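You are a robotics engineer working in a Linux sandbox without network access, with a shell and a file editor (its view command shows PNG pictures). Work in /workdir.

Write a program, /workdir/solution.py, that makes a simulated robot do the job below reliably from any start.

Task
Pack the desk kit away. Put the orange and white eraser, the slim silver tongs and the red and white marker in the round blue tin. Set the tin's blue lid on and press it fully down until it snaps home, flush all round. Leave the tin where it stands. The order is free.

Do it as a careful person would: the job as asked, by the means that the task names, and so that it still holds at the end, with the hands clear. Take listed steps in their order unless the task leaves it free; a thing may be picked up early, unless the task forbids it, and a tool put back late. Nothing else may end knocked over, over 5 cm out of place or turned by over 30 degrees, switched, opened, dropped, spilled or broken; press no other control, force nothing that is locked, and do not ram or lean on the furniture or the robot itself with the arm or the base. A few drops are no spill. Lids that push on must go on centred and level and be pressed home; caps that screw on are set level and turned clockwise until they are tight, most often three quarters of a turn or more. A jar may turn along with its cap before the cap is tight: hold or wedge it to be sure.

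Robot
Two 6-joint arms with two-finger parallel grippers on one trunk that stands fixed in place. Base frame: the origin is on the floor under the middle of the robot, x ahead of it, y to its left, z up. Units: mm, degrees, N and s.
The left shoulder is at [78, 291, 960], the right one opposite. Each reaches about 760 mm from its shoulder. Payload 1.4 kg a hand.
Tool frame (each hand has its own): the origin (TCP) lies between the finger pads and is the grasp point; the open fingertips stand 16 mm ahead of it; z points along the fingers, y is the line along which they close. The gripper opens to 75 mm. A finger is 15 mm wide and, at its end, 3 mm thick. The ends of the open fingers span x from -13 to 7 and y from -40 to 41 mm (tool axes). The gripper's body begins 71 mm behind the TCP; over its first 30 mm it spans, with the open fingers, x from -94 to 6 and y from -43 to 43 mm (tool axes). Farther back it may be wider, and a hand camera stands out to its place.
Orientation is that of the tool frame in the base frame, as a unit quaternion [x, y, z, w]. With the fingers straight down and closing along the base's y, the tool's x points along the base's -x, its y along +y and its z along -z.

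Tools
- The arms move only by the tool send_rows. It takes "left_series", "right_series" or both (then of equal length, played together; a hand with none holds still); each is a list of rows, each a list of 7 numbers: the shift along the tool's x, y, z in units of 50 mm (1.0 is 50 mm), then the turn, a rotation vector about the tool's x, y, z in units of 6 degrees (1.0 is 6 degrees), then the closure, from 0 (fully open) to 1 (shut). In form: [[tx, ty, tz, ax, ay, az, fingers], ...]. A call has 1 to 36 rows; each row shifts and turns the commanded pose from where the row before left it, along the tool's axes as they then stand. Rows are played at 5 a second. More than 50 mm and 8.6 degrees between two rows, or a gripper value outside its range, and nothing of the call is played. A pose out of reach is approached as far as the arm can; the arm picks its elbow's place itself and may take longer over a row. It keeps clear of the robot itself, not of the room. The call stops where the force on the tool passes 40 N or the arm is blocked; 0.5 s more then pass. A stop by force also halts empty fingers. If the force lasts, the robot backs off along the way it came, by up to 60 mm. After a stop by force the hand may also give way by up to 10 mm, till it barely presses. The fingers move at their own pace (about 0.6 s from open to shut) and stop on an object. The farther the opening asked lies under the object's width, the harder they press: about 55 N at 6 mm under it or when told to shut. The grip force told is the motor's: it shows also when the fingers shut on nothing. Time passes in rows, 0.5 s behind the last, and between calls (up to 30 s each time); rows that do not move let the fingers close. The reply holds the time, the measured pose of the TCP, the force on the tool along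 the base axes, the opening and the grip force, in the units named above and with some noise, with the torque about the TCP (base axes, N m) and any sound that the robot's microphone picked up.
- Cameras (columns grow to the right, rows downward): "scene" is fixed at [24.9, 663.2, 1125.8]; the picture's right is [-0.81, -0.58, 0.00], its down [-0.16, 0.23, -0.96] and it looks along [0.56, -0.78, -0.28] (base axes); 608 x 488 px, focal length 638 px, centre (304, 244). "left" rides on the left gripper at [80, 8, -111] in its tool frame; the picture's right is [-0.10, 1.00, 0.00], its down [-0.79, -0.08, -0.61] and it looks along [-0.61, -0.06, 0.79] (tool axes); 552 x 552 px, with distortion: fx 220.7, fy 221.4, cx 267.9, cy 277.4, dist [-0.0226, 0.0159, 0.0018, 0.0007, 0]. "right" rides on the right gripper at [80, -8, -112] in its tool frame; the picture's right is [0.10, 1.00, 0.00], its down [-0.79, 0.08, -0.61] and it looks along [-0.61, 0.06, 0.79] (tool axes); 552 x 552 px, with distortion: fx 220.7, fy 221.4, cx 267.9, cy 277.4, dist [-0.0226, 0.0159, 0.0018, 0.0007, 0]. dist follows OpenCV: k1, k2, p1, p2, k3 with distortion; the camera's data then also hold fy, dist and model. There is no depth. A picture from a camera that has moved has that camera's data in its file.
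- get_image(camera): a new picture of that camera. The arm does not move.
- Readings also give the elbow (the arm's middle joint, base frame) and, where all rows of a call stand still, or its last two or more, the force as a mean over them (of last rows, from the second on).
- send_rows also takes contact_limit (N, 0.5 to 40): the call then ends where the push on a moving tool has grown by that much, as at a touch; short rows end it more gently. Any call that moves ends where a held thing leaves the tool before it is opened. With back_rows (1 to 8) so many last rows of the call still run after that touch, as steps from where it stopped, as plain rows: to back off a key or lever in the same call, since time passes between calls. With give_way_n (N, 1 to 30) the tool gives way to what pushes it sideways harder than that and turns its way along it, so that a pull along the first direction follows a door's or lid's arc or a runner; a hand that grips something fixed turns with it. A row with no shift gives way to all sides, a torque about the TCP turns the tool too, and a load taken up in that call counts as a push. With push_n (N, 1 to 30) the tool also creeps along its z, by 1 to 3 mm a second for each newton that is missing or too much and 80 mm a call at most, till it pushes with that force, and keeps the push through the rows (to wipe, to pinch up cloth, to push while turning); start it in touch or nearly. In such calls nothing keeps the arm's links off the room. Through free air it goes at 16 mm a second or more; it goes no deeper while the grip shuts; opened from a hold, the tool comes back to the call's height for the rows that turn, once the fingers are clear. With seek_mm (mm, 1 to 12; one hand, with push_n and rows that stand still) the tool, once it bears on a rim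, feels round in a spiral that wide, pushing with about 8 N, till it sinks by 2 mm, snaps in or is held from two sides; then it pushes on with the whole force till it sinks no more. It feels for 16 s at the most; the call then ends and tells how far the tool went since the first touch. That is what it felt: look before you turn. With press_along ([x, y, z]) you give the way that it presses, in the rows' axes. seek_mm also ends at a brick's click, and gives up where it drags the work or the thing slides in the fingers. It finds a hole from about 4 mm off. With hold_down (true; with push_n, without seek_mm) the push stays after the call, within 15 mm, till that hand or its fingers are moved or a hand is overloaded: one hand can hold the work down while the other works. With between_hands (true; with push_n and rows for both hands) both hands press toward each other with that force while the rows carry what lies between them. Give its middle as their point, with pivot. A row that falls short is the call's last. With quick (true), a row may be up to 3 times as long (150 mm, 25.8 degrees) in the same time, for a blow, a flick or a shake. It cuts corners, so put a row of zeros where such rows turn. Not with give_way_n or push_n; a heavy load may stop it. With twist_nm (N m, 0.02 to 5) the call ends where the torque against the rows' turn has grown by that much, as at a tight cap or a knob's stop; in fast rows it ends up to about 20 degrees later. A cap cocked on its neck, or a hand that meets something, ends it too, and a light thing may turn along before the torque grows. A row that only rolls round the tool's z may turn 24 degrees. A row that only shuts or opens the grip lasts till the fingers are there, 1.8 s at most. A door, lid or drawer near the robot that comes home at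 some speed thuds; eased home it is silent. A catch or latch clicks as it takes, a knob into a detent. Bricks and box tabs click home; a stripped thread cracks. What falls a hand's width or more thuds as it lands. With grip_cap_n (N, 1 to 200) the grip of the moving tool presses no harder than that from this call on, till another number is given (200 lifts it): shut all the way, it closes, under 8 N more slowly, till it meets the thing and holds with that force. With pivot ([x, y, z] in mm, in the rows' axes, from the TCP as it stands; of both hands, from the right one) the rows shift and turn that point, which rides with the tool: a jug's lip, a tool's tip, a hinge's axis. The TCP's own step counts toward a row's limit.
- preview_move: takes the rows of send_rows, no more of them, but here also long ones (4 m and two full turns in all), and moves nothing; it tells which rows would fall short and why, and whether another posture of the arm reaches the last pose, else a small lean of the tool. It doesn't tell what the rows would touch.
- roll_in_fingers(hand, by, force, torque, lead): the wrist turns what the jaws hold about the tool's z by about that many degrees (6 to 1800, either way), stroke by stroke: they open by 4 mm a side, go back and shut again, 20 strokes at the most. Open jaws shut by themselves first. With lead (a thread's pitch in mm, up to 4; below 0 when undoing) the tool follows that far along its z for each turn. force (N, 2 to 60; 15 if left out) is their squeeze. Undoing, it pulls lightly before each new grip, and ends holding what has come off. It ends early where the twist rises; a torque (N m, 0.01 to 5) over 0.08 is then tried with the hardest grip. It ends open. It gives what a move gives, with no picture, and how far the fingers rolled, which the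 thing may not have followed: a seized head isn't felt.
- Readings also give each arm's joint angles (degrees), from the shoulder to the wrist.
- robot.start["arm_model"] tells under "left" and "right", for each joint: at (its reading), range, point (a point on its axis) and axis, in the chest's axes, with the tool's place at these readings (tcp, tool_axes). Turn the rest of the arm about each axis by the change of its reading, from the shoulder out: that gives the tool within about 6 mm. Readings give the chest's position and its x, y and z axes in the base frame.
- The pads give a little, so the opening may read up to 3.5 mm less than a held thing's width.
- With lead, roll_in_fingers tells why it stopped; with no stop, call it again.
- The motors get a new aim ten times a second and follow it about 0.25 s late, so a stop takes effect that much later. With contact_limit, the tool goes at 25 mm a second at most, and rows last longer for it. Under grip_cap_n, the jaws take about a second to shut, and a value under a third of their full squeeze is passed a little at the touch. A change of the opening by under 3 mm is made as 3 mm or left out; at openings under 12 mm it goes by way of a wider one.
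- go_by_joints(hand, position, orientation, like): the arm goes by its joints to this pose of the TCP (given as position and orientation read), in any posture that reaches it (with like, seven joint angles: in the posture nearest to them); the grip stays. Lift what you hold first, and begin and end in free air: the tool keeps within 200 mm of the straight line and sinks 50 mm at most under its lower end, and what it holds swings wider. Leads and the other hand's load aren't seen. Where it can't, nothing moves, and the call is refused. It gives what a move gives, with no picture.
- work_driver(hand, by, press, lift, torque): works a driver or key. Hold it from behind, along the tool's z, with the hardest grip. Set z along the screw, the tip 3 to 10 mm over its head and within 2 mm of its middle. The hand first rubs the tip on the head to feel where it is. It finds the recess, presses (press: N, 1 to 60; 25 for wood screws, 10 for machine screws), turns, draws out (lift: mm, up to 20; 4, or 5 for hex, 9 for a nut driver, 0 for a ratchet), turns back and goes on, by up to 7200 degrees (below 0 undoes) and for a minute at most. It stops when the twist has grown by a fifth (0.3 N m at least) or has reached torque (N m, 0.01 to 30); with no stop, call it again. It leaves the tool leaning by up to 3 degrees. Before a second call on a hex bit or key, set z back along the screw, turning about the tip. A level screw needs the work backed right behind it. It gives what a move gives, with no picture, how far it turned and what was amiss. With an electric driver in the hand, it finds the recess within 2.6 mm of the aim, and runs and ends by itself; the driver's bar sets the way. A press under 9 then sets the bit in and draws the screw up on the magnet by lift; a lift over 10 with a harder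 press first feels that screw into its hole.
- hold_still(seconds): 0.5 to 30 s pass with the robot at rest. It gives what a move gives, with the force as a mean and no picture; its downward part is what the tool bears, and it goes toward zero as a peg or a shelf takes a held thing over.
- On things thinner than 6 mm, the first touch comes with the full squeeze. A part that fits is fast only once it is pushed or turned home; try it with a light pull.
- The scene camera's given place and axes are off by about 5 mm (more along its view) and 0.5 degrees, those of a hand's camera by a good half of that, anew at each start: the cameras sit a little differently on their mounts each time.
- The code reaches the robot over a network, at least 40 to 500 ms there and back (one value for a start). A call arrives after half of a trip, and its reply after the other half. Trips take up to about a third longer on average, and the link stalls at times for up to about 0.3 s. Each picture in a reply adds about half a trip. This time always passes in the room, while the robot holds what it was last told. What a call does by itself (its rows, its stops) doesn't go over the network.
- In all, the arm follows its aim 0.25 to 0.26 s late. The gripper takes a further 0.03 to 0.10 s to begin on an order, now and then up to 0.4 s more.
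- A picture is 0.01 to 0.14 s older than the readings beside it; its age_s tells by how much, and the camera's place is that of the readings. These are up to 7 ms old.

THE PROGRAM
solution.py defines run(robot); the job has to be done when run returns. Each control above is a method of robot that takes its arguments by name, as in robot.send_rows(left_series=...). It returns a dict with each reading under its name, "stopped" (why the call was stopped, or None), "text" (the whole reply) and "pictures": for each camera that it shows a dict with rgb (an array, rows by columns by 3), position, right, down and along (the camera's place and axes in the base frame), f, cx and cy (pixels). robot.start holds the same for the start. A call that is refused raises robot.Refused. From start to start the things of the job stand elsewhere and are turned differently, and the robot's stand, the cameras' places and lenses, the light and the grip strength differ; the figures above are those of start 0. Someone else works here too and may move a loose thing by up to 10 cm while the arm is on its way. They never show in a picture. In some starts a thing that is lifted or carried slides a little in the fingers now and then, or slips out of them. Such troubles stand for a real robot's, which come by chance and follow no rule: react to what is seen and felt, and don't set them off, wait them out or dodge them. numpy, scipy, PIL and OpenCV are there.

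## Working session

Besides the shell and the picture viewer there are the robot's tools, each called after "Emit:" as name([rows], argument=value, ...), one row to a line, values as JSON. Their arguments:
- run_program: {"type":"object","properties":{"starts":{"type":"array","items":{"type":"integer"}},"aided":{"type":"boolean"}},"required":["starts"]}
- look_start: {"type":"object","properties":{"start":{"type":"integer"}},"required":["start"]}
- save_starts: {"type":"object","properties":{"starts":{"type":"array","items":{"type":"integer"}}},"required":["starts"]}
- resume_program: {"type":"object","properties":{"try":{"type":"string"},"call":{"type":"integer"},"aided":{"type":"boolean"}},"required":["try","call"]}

Start 0 reads:
time: 0.0
left_position: [298.1, 146.9, 1025.0]
left_orientation: [0.003, 1.0, -0.003, -0.003]
left_wrist_force: [-1.3, 0.1, -0.4]
left_torque: [-0.04, -0.01, -0.04]
left_opening: 74.9
left_finger_force: 0.1
left_joint angles: [28.3, 11.6, 0.0, 81.6, 86.9, 89.5, 28.0]
left_elbow: [125.0, 265.1, 1219.1]
right_position: [255.7, -467.7, 999.1]
right_orientation: [0.003, 1.0, -0.007, 0.0]
right_wrist_force: [0.8, -0.3, -0.3]
right_torque: [0.01, 0.03, -0.04]
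right_opening: 74.9
right_finger_force: 0.1
right_joint angles: [-34.6, 4.1, 0.0, 96.0, 79.4, 90.7, -34.3]
right_elbow: [91.9, -322.1, 1223.0]
chest position: [-0.0, -0.1, 960.0]
chest axes: [[1.0, -0.0004, 0.0], [0.0004, 1.0, 0.0], [0.0, 0.0, 1.0]]
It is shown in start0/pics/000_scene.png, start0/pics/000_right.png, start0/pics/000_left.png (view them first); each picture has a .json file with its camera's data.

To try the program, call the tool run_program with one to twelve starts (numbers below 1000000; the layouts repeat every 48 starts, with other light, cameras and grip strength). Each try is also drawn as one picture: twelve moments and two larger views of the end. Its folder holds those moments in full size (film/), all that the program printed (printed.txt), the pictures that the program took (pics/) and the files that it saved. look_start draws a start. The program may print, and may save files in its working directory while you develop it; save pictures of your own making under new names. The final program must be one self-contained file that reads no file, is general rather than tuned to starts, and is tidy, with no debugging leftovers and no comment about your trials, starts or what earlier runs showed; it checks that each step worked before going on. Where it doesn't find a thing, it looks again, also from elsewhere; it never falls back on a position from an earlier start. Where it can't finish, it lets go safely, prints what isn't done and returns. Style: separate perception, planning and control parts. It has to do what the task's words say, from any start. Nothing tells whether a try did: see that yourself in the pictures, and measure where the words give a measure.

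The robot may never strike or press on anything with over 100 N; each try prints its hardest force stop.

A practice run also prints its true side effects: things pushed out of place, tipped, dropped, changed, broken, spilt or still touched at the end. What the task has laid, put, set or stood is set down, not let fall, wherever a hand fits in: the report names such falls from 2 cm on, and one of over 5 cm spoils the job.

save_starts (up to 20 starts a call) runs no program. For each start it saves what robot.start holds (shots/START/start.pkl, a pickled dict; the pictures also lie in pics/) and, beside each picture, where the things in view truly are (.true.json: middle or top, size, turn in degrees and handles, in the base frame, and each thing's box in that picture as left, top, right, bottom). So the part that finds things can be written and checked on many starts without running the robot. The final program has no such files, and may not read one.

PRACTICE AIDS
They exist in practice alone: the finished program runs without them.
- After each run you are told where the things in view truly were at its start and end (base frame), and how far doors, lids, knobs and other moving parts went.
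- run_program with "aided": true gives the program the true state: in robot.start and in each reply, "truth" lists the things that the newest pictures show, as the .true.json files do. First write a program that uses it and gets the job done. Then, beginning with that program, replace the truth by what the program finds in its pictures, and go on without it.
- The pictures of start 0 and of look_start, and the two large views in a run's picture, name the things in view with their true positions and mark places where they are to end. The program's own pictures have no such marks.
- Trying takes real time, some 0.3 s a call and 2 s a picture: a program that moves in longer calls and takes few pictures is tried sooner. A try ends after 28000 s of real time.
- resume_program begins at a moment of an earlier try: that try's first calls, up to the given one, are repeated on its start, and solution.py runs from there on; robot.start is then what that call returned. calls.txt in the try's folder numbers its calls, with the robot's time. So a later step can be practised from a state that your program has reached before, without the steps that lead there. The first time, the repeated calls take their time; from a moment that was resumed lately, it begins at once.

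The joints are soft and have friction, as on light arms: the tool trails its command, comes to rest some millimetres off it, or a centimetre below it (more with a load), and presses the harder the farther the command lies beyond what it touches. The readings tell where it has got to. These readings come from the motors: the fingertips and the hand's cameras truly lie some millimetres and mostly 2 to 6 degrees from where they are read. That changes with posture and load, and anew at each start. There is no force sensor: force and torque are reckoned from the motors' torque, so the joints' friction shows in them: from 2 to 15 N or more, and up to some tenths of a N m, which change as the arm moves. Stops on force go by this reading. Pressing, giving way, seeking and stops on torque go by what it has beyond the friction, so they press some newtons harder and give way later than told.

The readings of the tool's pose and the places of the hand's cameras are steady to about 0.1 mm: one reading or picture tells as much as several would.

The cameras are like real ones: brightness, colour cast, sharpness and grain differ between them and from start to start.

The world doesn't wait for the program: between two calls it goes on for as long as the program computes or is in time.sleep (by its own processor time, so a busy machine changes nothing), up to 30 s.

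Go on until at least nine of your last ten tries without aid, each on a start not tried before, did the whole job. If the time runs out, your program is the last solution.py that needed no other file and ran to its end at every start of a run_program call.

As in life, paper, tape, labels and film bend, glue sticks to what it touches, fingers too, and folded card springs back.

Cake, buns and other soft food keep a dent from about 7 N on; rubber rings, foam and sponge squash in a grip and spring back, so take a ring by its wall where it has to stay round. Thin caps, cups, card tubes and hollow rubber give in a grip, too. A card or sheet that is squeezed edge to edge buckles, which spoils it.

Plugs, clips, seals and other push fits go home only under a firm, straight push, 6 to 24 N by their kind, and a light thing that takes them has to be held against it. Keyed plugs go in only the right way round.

```bash
cd /workdir; ls -laR . | head -50; for f in start0/pics/*.json; do echo $f; cat $f; echo; done; nproc; python3 -c "import cv2, numpy, scipy; print(cv2.__version__, numpy.__version__, scipy.__version__)"
```

```text
.:
total 16
drwxr-xr-x  4 agent agent 4096 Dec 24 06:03 .
drwxr-xr-x 22 root  root  4096 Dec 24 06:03 ..
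drwxr-xr-x  2 agent agent 4096 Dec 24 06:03 pics
drwxr-xr-x  3 agent agent 4096 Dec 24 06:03 start0

./pics:
total 8
drwxr-xr-x 2 agent agent 4096 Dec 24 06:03 .
drwxr-xr-x 4 agent agent 4096 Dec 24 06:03 ..

./start0:
total 12
drwxr-xr-x 3 agent agent 4096 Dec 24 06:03 .
drwxr-xr-x 4 agent agent 4096 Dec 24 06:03 ..
drwxr-xr-x 2 agent agent 4096 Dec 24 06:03 pics

./start0/pics:
total 1176
drwxr-xr-x 2 agent agent   4096 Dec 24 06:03 .
drwxr-xr-x 3 agent agent   4096 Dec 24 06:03 ..
-rw-r--r-- 1 agent agent    275 Jan  1  1970 000_left.json
-rw-r--r-- 1 agent agent 402429 Jan  1  1970 000_left.png
-rw-r--r-- 1 agent agent    275 Jan  1  1970 000_right.json
-rw-r--r-- 1 agent agent 388995 Jan  1  1970 000_right.png
-rw-r--r-- 1 agent agent    194 Jan  1  1970 000_scene.json
-rw-r--r-- 1 agent agent 385271 Jan  1  1970 000_scene.png
start0/pics/000_left.json
{"position": [218.9, 156.0, 1136.4], "right": [0.1025, 0.9947, -0.0073], "down": [0.7902, -0.077, 0.6081], "along": [0.6043, -0.0681, -0.7938], "f": 220.7, "cx": 267.9, "cy": 277.4, "fy": 221.4, "dist": [-0.0226, 0.0159, 0.0018, 0.0007, 0], "model": "radial", "age_s": 0.023}
start0/pics/000_right.json
{"position": [176.0, -473.9, 1110.4], "right": [-0.0928, 0.9956, -0.015], "down": [0.7884, 0.0826, 0.6096], "along": [0.6081, 0.0448, -0.7926], "f": 220.7, "cx": 267.9, "cy": 277.4, "fy": 221.4, "dist": [-0.0226, 0.0159, 0.0018, 0.0007, 0], "model": "radial", "age_s": 0.025}
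start0/pics/000_scene.json
{"position": [24.9, 663.2, 1125.8], "right": [-0.8148, -0.5798, 0.0], "down": [-0.161, 0.2262, -0.9607], "along": [0.557, -0.7827, -0.2777], "f": 638.2, "cx": 304.0, "cy": 244.0, "age_s": 0.019}
2
4.12.0 2.3.5 1.16.1
```

View /workdir/start0/pics/000_scene.png

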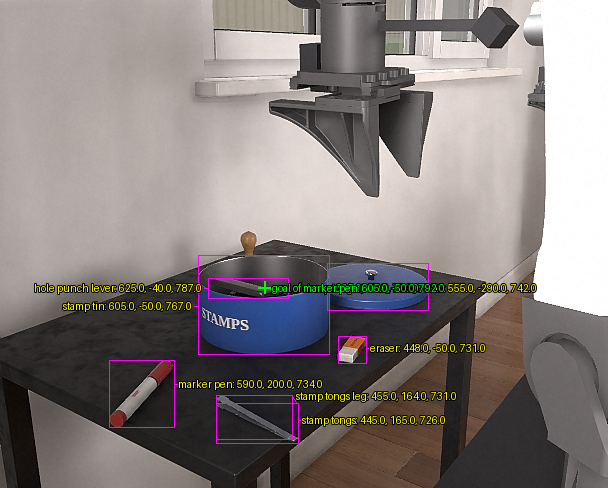

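View /workdir/start0/pics/000_right.png

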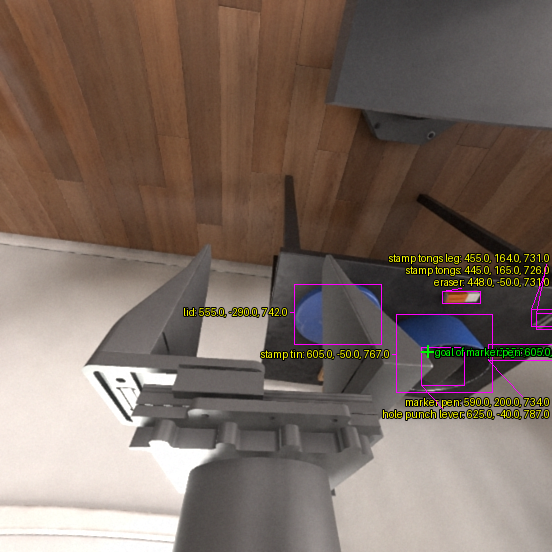

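View /workdir/start0/pics/000_left.png

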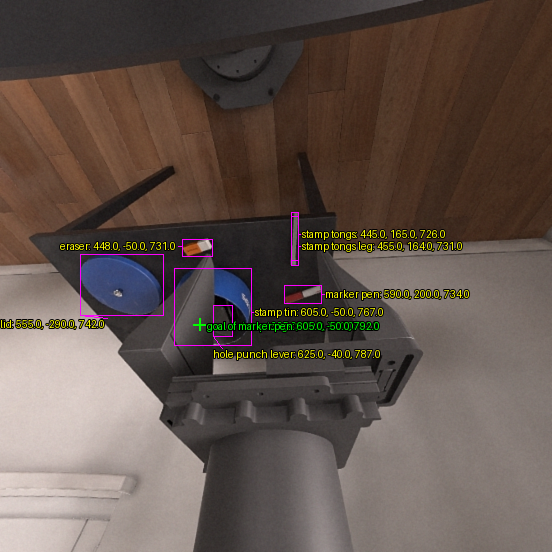

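Emit:
save_starts(starts=[0,1,2,3,4,5,6,7,8,9,10,11,12,13,14,15,16,17,18,19])

```text
shots/0: start.pkl, pics/000_scene.true.json, pics/000_right.true.json, pics/000_left.true.json
shots/1: start.pkl, pics/000_scene.true.json, pics/000_right.true.json, pics/000_left.true.json
shots/2: start.pkl, pics/000_scene.true.json, pics/000_right.true.json, pics/000_left.true.json
shots/3: start.pkl, pics/000_scene.true.json, pics/000_right.true.json, pics/000_left.true.json
shots/4: start.pkl, pics/000_scene.true.json, pics/000_right.true.json, pics/000_left.true.json
shots/5: start.pkl, pics/000_scene.true.json, pics/000_right.true.json, pics/000_left.true.json
shots/6: start.pkl, pics/000_scene.true.json, pics/000_right.true.json, pics/000_left.true.json
shots/7: start.pkl, pics/000_scene.true.json, pics/000_right.true.json, pics/000_left.true.json
shots/8: start.pkl, pics/000_scene.true.json, pics/000_right.true.json, pics/000_left.true.json
shots/9: start.pkl, pics/000_scene.true.json, pics/000_right.true.json, pics/000_left.true.json
shots/10: start.pkl, pics/000_scene.true.json, pics/000_right.true.json, pics/000_left.true.json
shots/11: start.pkl, pics/000_scene.true.json, pics/000_right.true.json, pics/000_left.true.json
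shots/12: start.pkl, pics/000_scene.true.json, pics/000_right.true.json, pics/000_left.true.json
shots/13: start.pkl, pics/000_scene.true.json, pics/000_right.true.json, pics/000_left.true.json
shots/14: start.pkl, pics/000_scene.true.json, pics/000_right.true.json, pics/000_left.true.json
shots/15: start.pkl, pics/000_scene.true.json, pics/000_right.true.json, pics/000_left.true.json
shots/16: start.pkl, pics/000_scene.true.json, pics/000_right.true.json, pics/000_left.true.json
shots/17: start.pkl, pics/000_scene.true.json, pics/000_right.true.json, pics/000_left.true.json
shots/18: start.pkl, pics/000_scene.true.json, pics/000_right.true.json, pics/000_left.true.json
shots/19: start.pkl, pics/000_scene.true.json, pics/000_right.true.json, pics/000_left.true.json
```

Emit:
look_start(start=1)

```text
time: 0.0
left_position: [268.2, 58.9, 1001.9]
left_orientation: [0.002, 1.0, 0.0, 0.004]
left_wrist_force: [0.7, 0.0, 0.6]
left_torque: [-0.01, 0.02, 0.02]
left_opening: 74.9
left_finger_force: 0.1
left_joint angles: [43.9, 16.9, 0.0, 80.1, 82.6, 90.3, 43.7]
left_elbow: [129.9, 233.0, 1213.0]
right_position: [280.0, -181.2, 1001.5]
right_orientation: [0.001, 1.0, 0.005, 0.002]
right_wrist_force: [0.1, -0.5, 0.7]
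right_torque: [0.01, 0.01, -0.03]
right_opening: 74.9
right_finger_force: 0.0
right_joint angles: [23.9, 3.6, 0.0, 96.0, 80.0, 89.5, 24.0]
right_elbow: [93.0, -285.0, 1223.0]
chest position: [-0.0, 0.1, 960.1]
chest axes: [[1.0, -0.0004, 0.0], [0.0004, 1.0, 0.0], [0.0, 0.0, 1.0]]
pictures: runs/002_start1/pics/000_scene.png, runs/002_start1/pics/000_right.png, runs/002_start1/pics/000_left.png
```

```bash
cd /workdir; ls -R shots/0; for f in shots/0/pics/*.true.json; do echo $f; cat $f; echo; done; python3 -c "
import pickle
d=pickle.load(open('shots/0/start.pkl','rb'))
for k,v in d.items():
    if k=='pictures':
        for c,p in v.items(): print(c,{a:(b if a!='rgb' else b.shape) for a,b in p.items()})
    else: print(k,repr(v))
"
```

```text
shots/0:
pics
start.pkl

shots/0/pics:
000_left.json
000_left.png
000_left.true.json
000_right.json
000_right.png
000_right.true.json
000_scene.json
000_scene.png
000_scene.true.json
shots/0/pics/000_left.true.json
{"time_s": 0.0, "things": [{"name": "eraser", "centre": [448.0, -50.0, 731.0], "size": [62.0, 22.0, 12.0], "yaw": 104.0, "tilt": 0, "foot_top_z": [725.0, 737.0], "box": [182, 239, 212, 256]}, {"name": "stamp tin", "centre": [605.0, -50.0, 767.0], "size": [196.0, 196.0, 85.0], "yaw": 180.0, "tilt": 0, "foot_top_z": [725.0, 810.0], "box": [174, 268, 251, 345]}, {"name": "stamp tongs", "centre": [445.0, 165.0, 726.0], "size": [11.0, 120.0, 3.0], "yaw": 86.0, "tilt": 0, "foot_top_z": [725.0, 728.0], "box": [291, 212, 298, 260]}, {"name": "marker pen", "centre": [590.0, 200.0, 734.0], "size": [135.0, 20.0, 18.0], "yaw": -67.0, "tilt": 0, "foot_top_z": [725.0, 743.0], "box": [284, 285, 321, 303]}, {"name": "lid", "centre": [555.0, -290.0, 742.0], "size": [202.0, 202.0, 34.0], "yaw": 180.0, "tilt": 0, "foot_top_z": [725.0, 759.0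], "handles": [[555.0, -290.0, 754.0]], "box": [80, 254, 163, 315]}, {"name": "stamp tongs leg", "centre": [455.0, 164.0, 731.0], "moves": "turns", "axis": [0.08, 1.0, 0.0], "pivot": [393.0, 169.0, 726.0], "now": -0.0, "shut_open": [0.0, 4.0], "box": [291, 216, 298, 265]}, {"name": "hole punch lever", "centre": [625.0, -40.0, 787.0], "handles": [[625.0, -14.0, 801.0]], "moves": "turns", "axis": [-1.0, 0.0, 0.0], "pivot": [625.0, -79.0, 763.0], "now": -0.0, "shut_open": [0.0, 16.0], "box": [213, 305, 232, 336]}]}
shots/0/pics/000_right.true.json
{"time_s": 0.0, "things": [{"name": "eraser", "centre": [448.0, -50.0, 731.0], "size": [62.0, 22.0, 12.0], "yaw": 104.0, "tilt": 0, "foot_top_z": [725.0, 737.0], "box": [442, 291, 480, 303]}, {"name": "stamp tin", "centre": [605.0, -50.0, 767.0], "size": [196.0, 196.0, 85.0], "yaw": 180.0, "tilt": 0, "foot_top_z": [725.0, 810.0], "box": [396, 314, 492, 392]}, {"name": "stamp tongs", "centre": [445.0, 165.0, 726.0], "size": [11.0, 120.0, 3.0], "yaw": 86.0, "tilt": 0, "foot_top_z": [725.0, 728.0], "box": [531, 309, 556, 326]}, {"name": "marker pen", "centre": [590.0, 200.0, 734.0], "size": [135.0, 20.0, 18.0], "yaw": -67.0, "tilt": 0, "foot_top_z": [725.0, 743.0], "box": [488, 344, 557, 360]}, {"name": "lid", "centre": [555.0, -290.0, 742.0], "size": [202.0, 202.0, 34.0], "yaw": 180.0, "tilt": 0, "foot_top_z": [725.0, 759.0], "handles": [[555.0, -290.0, 754.0]], "box": [294, 284, 381, 344]}, {"name": "stamp tongs leg", "centre": [455.0, 164.0, 731.0], "moves": "turns", "axis": [0.08, 1.0, 0.0], "pivot": [393.0, 169.0, 726.0], "now": -0.0, "shut_open": [0.0, 4.0], "box": [536, 313, 556, 329]}, {"name": "hole punch lever", "centre": [625.0, -40.0, 787.0], "handles": [[625.0, -14.0, 801.0]], "moves": "turns", "axis": [-1.0, 0.0, 0.0],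 "pivot": [625.0, -79.0, 763.0], "now": -0.0, "shut_open": [0.0, 16.0], "box": [421, 347, 464, 385]}]}
shots/0/pics/000_scene.true.json
{"time_s": 0.0, "things": [{"name": "eraser", "centre": [448.0, -50.0, 731.0], "size": [62.0, 22.0, 12.0], "yaw": 104.0, "tilt": 0, "foot_top_z": [725.0, 737.0], "box": [338, 336, 366, 363]}, {"name": "stamp tin", "centre": [605.0, -50.0, 767.0], "size": [196.0, 196.0, 85.0], "yaw": 180.0, "tilt": 0, "foot_top_z": [725.0, 810.0], "box": [198, 255, 329, 354]}, {"name": "stamp tongs", "centre": [445.0, 165.0, 726.0], "size": [11.0, 120.0, 3.0], "yaw": 86.0, "tilt": 0, "foot_top_z": [725.0, 728.0], "box": [216, 403, 298, 443]}, {"name": "marker pen", "centre": [590.0, 200.0, 734.0], "size": [135.0, 20.0, 18.0], "yaw": -67.0, "tilt": 0, "foot_top_z": [725.0, 743.0], "box": [109, 360, 174, 427]}, {"name": "lid", "centre": [555.0, -290.0, 742.0], "size": [202.0, 202.0, 34.0], "yaw": 180.0, "tilt": 0, "foot_top_z": [725.0, 759.0], "handles": [[555.0, -290.0, 754.0]], "box": [327, 263, 428, 310]}, {"name": "stamp tongs leg", "centre": [455.0, 164.0, 731.0], "moves": "turns", "axis": [0.08, 1.0, 0.0], "pivot": [393.0, 169.0, 726.0], "now": -0.0, "shut_open": [0.0, 4.0], "box": [216, 395, 292, 439]}, {"name": "hole punch lever", "centre": [625.0, -40.0, 787.0], "handles": [[625.0, -14.0, 801.0]], "moves": "turns", "axis": [-1.0, 0.0, 0.0], "pivot": [625.0, -79.0, 763.0], "now": -0.0, "shut_open": [0.0, 16.0], "box": [208, 278, 288, 298]}]}
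stopped None
text 'time: 0.0\nleft_position: [298.1, 146.9, 1025.0]\nleft_orientation: [0.003, 1.0, -0.003, -0.003]\nleft_wrist_force: [-1.3, 0.1, -0.4]\nleft_torque: [-0.04, -0.01, -0.04]\nleft_opening: 74.9\nleft_finger_force: 0.1\nleft_joint angles: [28.3, 11.6, 0.0, 81.6, 86.9, 89.5, 28.0]\nleft_elbow: [125.0, 265.1, 1219.1]\nright_position: [255.7, -467.7, 999.1]\nright_orientation: [0.003, 1.0, -0.007, 0.0]\nright_wrist_force: [0.8, -0.3, -0.3]\nright_torque: [0.01, 0.03, -0.04]\nright_opening: 74.9\nright_finger_force: 0.1\nright_joint angles: [-34.6, 4.1, 0.0, 96.0, 79.4, 90.7, -34.3]\nright_elbow: [91.9, -322.1, 1223.0]\nchest position: [-0.0, -0.1, 960.0]\nchest axes: [[1.0, -0.0004, 0.0], [0.0004, 1.0, 0.0], [0.0, 0.0, 1.0]]'
time 0.0
left_position [298.1, 146.9, 1025.0]
left_orientation [0.003, 1.0, -0.003, -0.003]
left_wrist_force [-1.3, 0.1, -0.4]
left_torque [-0.04, -0.01, -0.04]
left_opening 74.9
left_finger_force 0.1
left_joint angles [28.3, 11.6, 0.0, 81.6, 86.9, 89.5, 28.0]
left_elbow [125.0, 265.1, 1219.1]
right_position [255.7, -467.7, 999.1]
right_orientation [0.003, 1.0, -0.007, 0.0]
right_wrist_force [0.8, -0.3, -0.3]
right_torque [0.01, 0.03, -0.04]
right_opening 74.9
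right_finger_force 0.1
right_joint angles [-34.6, 4.1, 0.0, 96.0, 79.4, 90.7, -34.3]
right_elbow [91.9, -322.1, 1223.0]
chest position [-0.0, -0.1, 960.0]
chest axes [[1.0, -0.0004, 0.0], [0.0004, 1.0, 0.0], [0.0, 0.0, 1.0]]
scene {'position': array([  24.9,  663.2, 1125.8]), 'right': array([-0.8148, -0.5798,  0.    ]), 'down': array([-0.161 ,  0.2262, -0.9607]), 'along': array([ 0.557 , -0.7827, -0.2777]), 'f': 638.2, 'cx': 304.0, 'cy': 244.0, 'age_s': 0.019, 'rgb': (488, 608, 3)}
right {'position': array([ 176. , -473.9, 1110.4]), 'right': array([-0.0928,  0.9956, -0.015 ]), 'down': array([0.7884, 0.0826, 0.6096]), 'along': array([ 0.6081,  0.0448, -0.7926]), 'f': 220.7, 'cx': 267.9, 'cy': 277.4, 'fy': 221.4, 'dist': array([-0.0226,  0.0159,  0.0018,  0.0007,  0.    ]), 'model': 'radial', 'age_s': 0.025, 'rgb': (552, 552, 3)}
left {'position': array([ 218.9,  156. , 1136.4]), 'right': array([ 0.1025,  0.9947, -0.0073]), 'down': array([ 0.7902, -0.077 ,  0.6081]), 'along': array([ 0.6043, -0.0681, -0.7938]), 'f': 220.7, 'cx': 267.9, 'cy': 277.4, 'fy': 221.4, 'dist': array([-0.0226,  0.0159,  0.0018,  0.0007,  0.    ]), 'model': 'radial', 'age_s': 0.023, 'rgb': (552, 552, 3)}
arm_model {'left': {'at': [28.26, 11.62, 0.0, 81.56, 86.91, 89.55, 28.0], 'range': [[-148.0, 173.0], [-88.0, 118.0], [0.0, 0.0], [2.0, 175.0], [-88.0, 88.0], [2.0, 178.0], [-118.0, 118.0]], 'point': [[60.0, 300.0, -40.9], [77.6, 290.5, 0.0], [77.6, 290.5, 0.0], [124.4, 265.3, 258.6], [342.8, 147.9, 304.9], [377.5, 129.3, 230.9], [342.6, 147.8, 195.6]], 'axis': [[0.0, 0.0, -1.0], [0.4735, 0.8808, 0.0], [0.0, 0.0, 0.0], [0.4735, 0.8808, 0.0], [0.4735, 0.8808, 0.0], [0.8808, -0.4735, -0.0014], [0.005, 0.0063, 1.0]], 'slides': [False, False, False, False, False, False, False], 'tcp': [297.9, 147.2, 64.9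], 'tool_axes': [[-1.0, 0.0045, 0.005], [0.0045, 1.0, -0.0063], [-0.005, -0.0063, -1.0]]}, 'right': {'at': [-34.57, 4.14, 0.0, 95.97, 79.44, 90.71, -34.33], 'range': [[-148.0, 173.0], [-88.0, 118.0], [0.0, 0.0], [2.0, 175.0], [-88.0, 88.0], [2.0, 178.0], [-118.0, 118.0]], 'point': [[60.0, -300.0, -40.9], [76.5, -311.3, 0.0], [76.5, -311.3, 0.0], [92.2, -322.2, 263.3], [299.5, -465.0, 279.4], [332.5, -487.8, 205.7], [299.9, -465.9, 170.1]], 'axis': [[0.0, 0.0, 1.0], [0.5674, 0.8234, 0.0], [0.0, 0.0, 0.0], [0.5674, 0.8234, 0.0], [0.5674, 0.8234, 0.0], [-0.8234, 0.5674, -0.0078], [-0.0005, -0.0146, -0.9999]], 'slides': [False, False, False, False, False, False, False], 'tcp': [255.8, -467.6, 39.1], 'tool_axes': [[-1.0, 0.0043, 0.0005], [0.0043, 0.9999, -0.0146], [-0.0005, -0.0146, -0.9999]]}}
```

Emit:
save_starts(starts=[20,21,22,23,24,25,26,27,28,29,30,31,32,33,34,35,36,37,38,39])

```text
shots/20: start.pkl, pics/000_scene.true.json, pics/000_right.true.json, pics/000_left.true.json
shots/21: start.pkl, pics/000_scene.true.json, pics/000_right.true.json, pics/000_left.true.json
shots/22: start.pkl, pics/000_scene.true.json, pics/000_right.true.json, pics/000_left.true.json
shots/23: start.pkl, pics/000_scene.true.json, pics/000_right.true.json, pics/000_left.true.json
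shots/24: start.pkl, pics/000_scene.true.json, pics/000_right.true.json, pics/000_left.true.json
shots/25: start.pkl, pics/000_scene.true.json, pics/000_right.true.json, pics/000_left.true.json
shots/26: start.pkl, pics/000_scene.true.json, pics/000_right.true.json, pics/000_left.true.json
shots/27: start.pkl, pics/000_scene.true.json, pics/000_right.true.json, pics/000_left.true.json
shots/28: start.pkl, pics/000_scene.true.json, pics/000_right.true.json, pics/000_left.true.json
shots/29: start.pkl, pics/000_scene.true.json, pics/000_right.true.json, pics/000_left.true.json
shots/30: start.pkl, pics/000_scene.true.json, pics/000_right.true.json, pics/000_left.true.json
shots/31: start.pkl, pics/000_scene.true.json, pics/000_right.true.json, pics/000_left.true.json
shots/32: start.pkl, pics/000_scene.true.json, pics/000_right.true.json, pics/000_left.true.json
shots/33: start.pkl, pics/000_scene.true.json, pics/000_right.true.json, pics/000_left.true.json
shots/34: start.pkl, pics/000_scene.true.json, pics/000_right.true.json, pics/000_left.true.json
shots/35: start.pkl, pics/000_scene.true.json, pics/000_right.true.json, pics/000_left.true.json
shots/36: start.pkl, pics/000_scene.true.json, pics/000_right.true.json, pics/000_left.true.json
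shots/37: start.pkl, pics/000_scene.true.json, pics/000_right.true.json, pics/000_left.true.json
shots/38: start.pkl, pics/000_scene.true.json, pics/000_right.true.json, pics/000_left.true.json
shots/39: start.pkl, pics/000_scene.true.json, pics/000_right.true.json, pics/000_left.true.json
```

Emit:
save_starts(starts=[40,41,42,43,44,45,46,47])

```text
shots/40: start.pkl, pics/000_scene.true.json, pics/000_right.true.json, pics/000_left.true.json
shots/41: start.pkl, pics/000_scene.true.json, pics/000_right.true.json, pics/000_left.true.json
shots/42: start.pkl, pics/000_scene.true.json, pics/000_right.true.json, pics/000_left.true.json
shots/43: start.pkl, pics/000_scene.true.json, pics/000_right.true.json, pics/000_left.true.json
shots/44: start.pkl, pics/000_scene.true.json, pics/000_right.true.json, pics/000_left.true.json
shots/45: start.pkl, pics/000_scene.true.json, pics/000_right.true.json, pics/000_left.true.json
shots/46: start.pkl, pics/000_scene.true.json, pics/000_right.true.json, pics/000_left.true.json
shots/47: start.pkl, pics/000_scene.true.json, pics/000_right.true.json, pics/000_left.true.json
```

```bash
cd /workdir; mkdir -p dev; cat > dev/truth.py <<'E'
import json,pickle,numpy as np
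def truth(s):
    T={}
    for c in ['scene','left','right']:
        for t in json.load(open(f'/workdir/shots/{s}/pics/000_{c}.true.json'))['things']:
            T.setdefault(t['name'],t)
    return T
def start(s): return pickle.load(open(f'/workdir/shots/{s}/start.pkl','rb'))
if __name__=='__main__':
  for s in range(48):
    T=truth(s); d=start(s)
    print(s,'L',d['left_position'],'R',d['right_position'],'scene',d['scene']['position'],d['scene']['along'],d['scene']['f'], d['scene']['rgb'].shape, 'chest',d['chest position'])
    for n,t in T.items():
        print('     ',n,t['centre'],t.get('size'),t.get('yaw'),t.get('foot_top_z'),t.get('handles',''), t.get('pivot',''))
E
python3 dev/truth.py | head -230
```

```text
Traceback (most recent call last):
  File "/workdir/dev/truth.py", line 12, in <module>
    print(s,'L',d['left_position'],'R',d['right_position'],'scene',d['scene']['position'],d['scene']['along'],d['scene']['f'], d['scene']['rgb'].shape, 'chest',d['chest position'])
                                                                   ~^^^^^^^^^
KeyError: 'scene'
```

```bash
cd /workdir; python3 -c "
import sys; sys.path.insert(0,'dev')
from truth import *
from PIL import Image, ImageDraw
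for k in range(4):
    im=Image.new('RGB',(608*4,488*3))
    for i in range(12):
        s=k*12+i
        a=Image.fromarray(start(s)['scene']['rgb']); ImageDraw.Draw(a).text((5,5),str(s),fill=(255,0,0))
        im.paste(a,(608*(i%4),488*(i//4)))
    im.save(f'dev/scene{k}.png')
"
```

```text
Traceback (most recent call last):
  File "<string>", line 9, in <module>
    a=Image.fromarray(start(s)['scene']['rgb']); ImageDraw.Draw(a).text((5,5),str(s),fill=(255,0,0))
                      ~~~~~~~~^^^^^^^^^
KeyError: 'scene'
```

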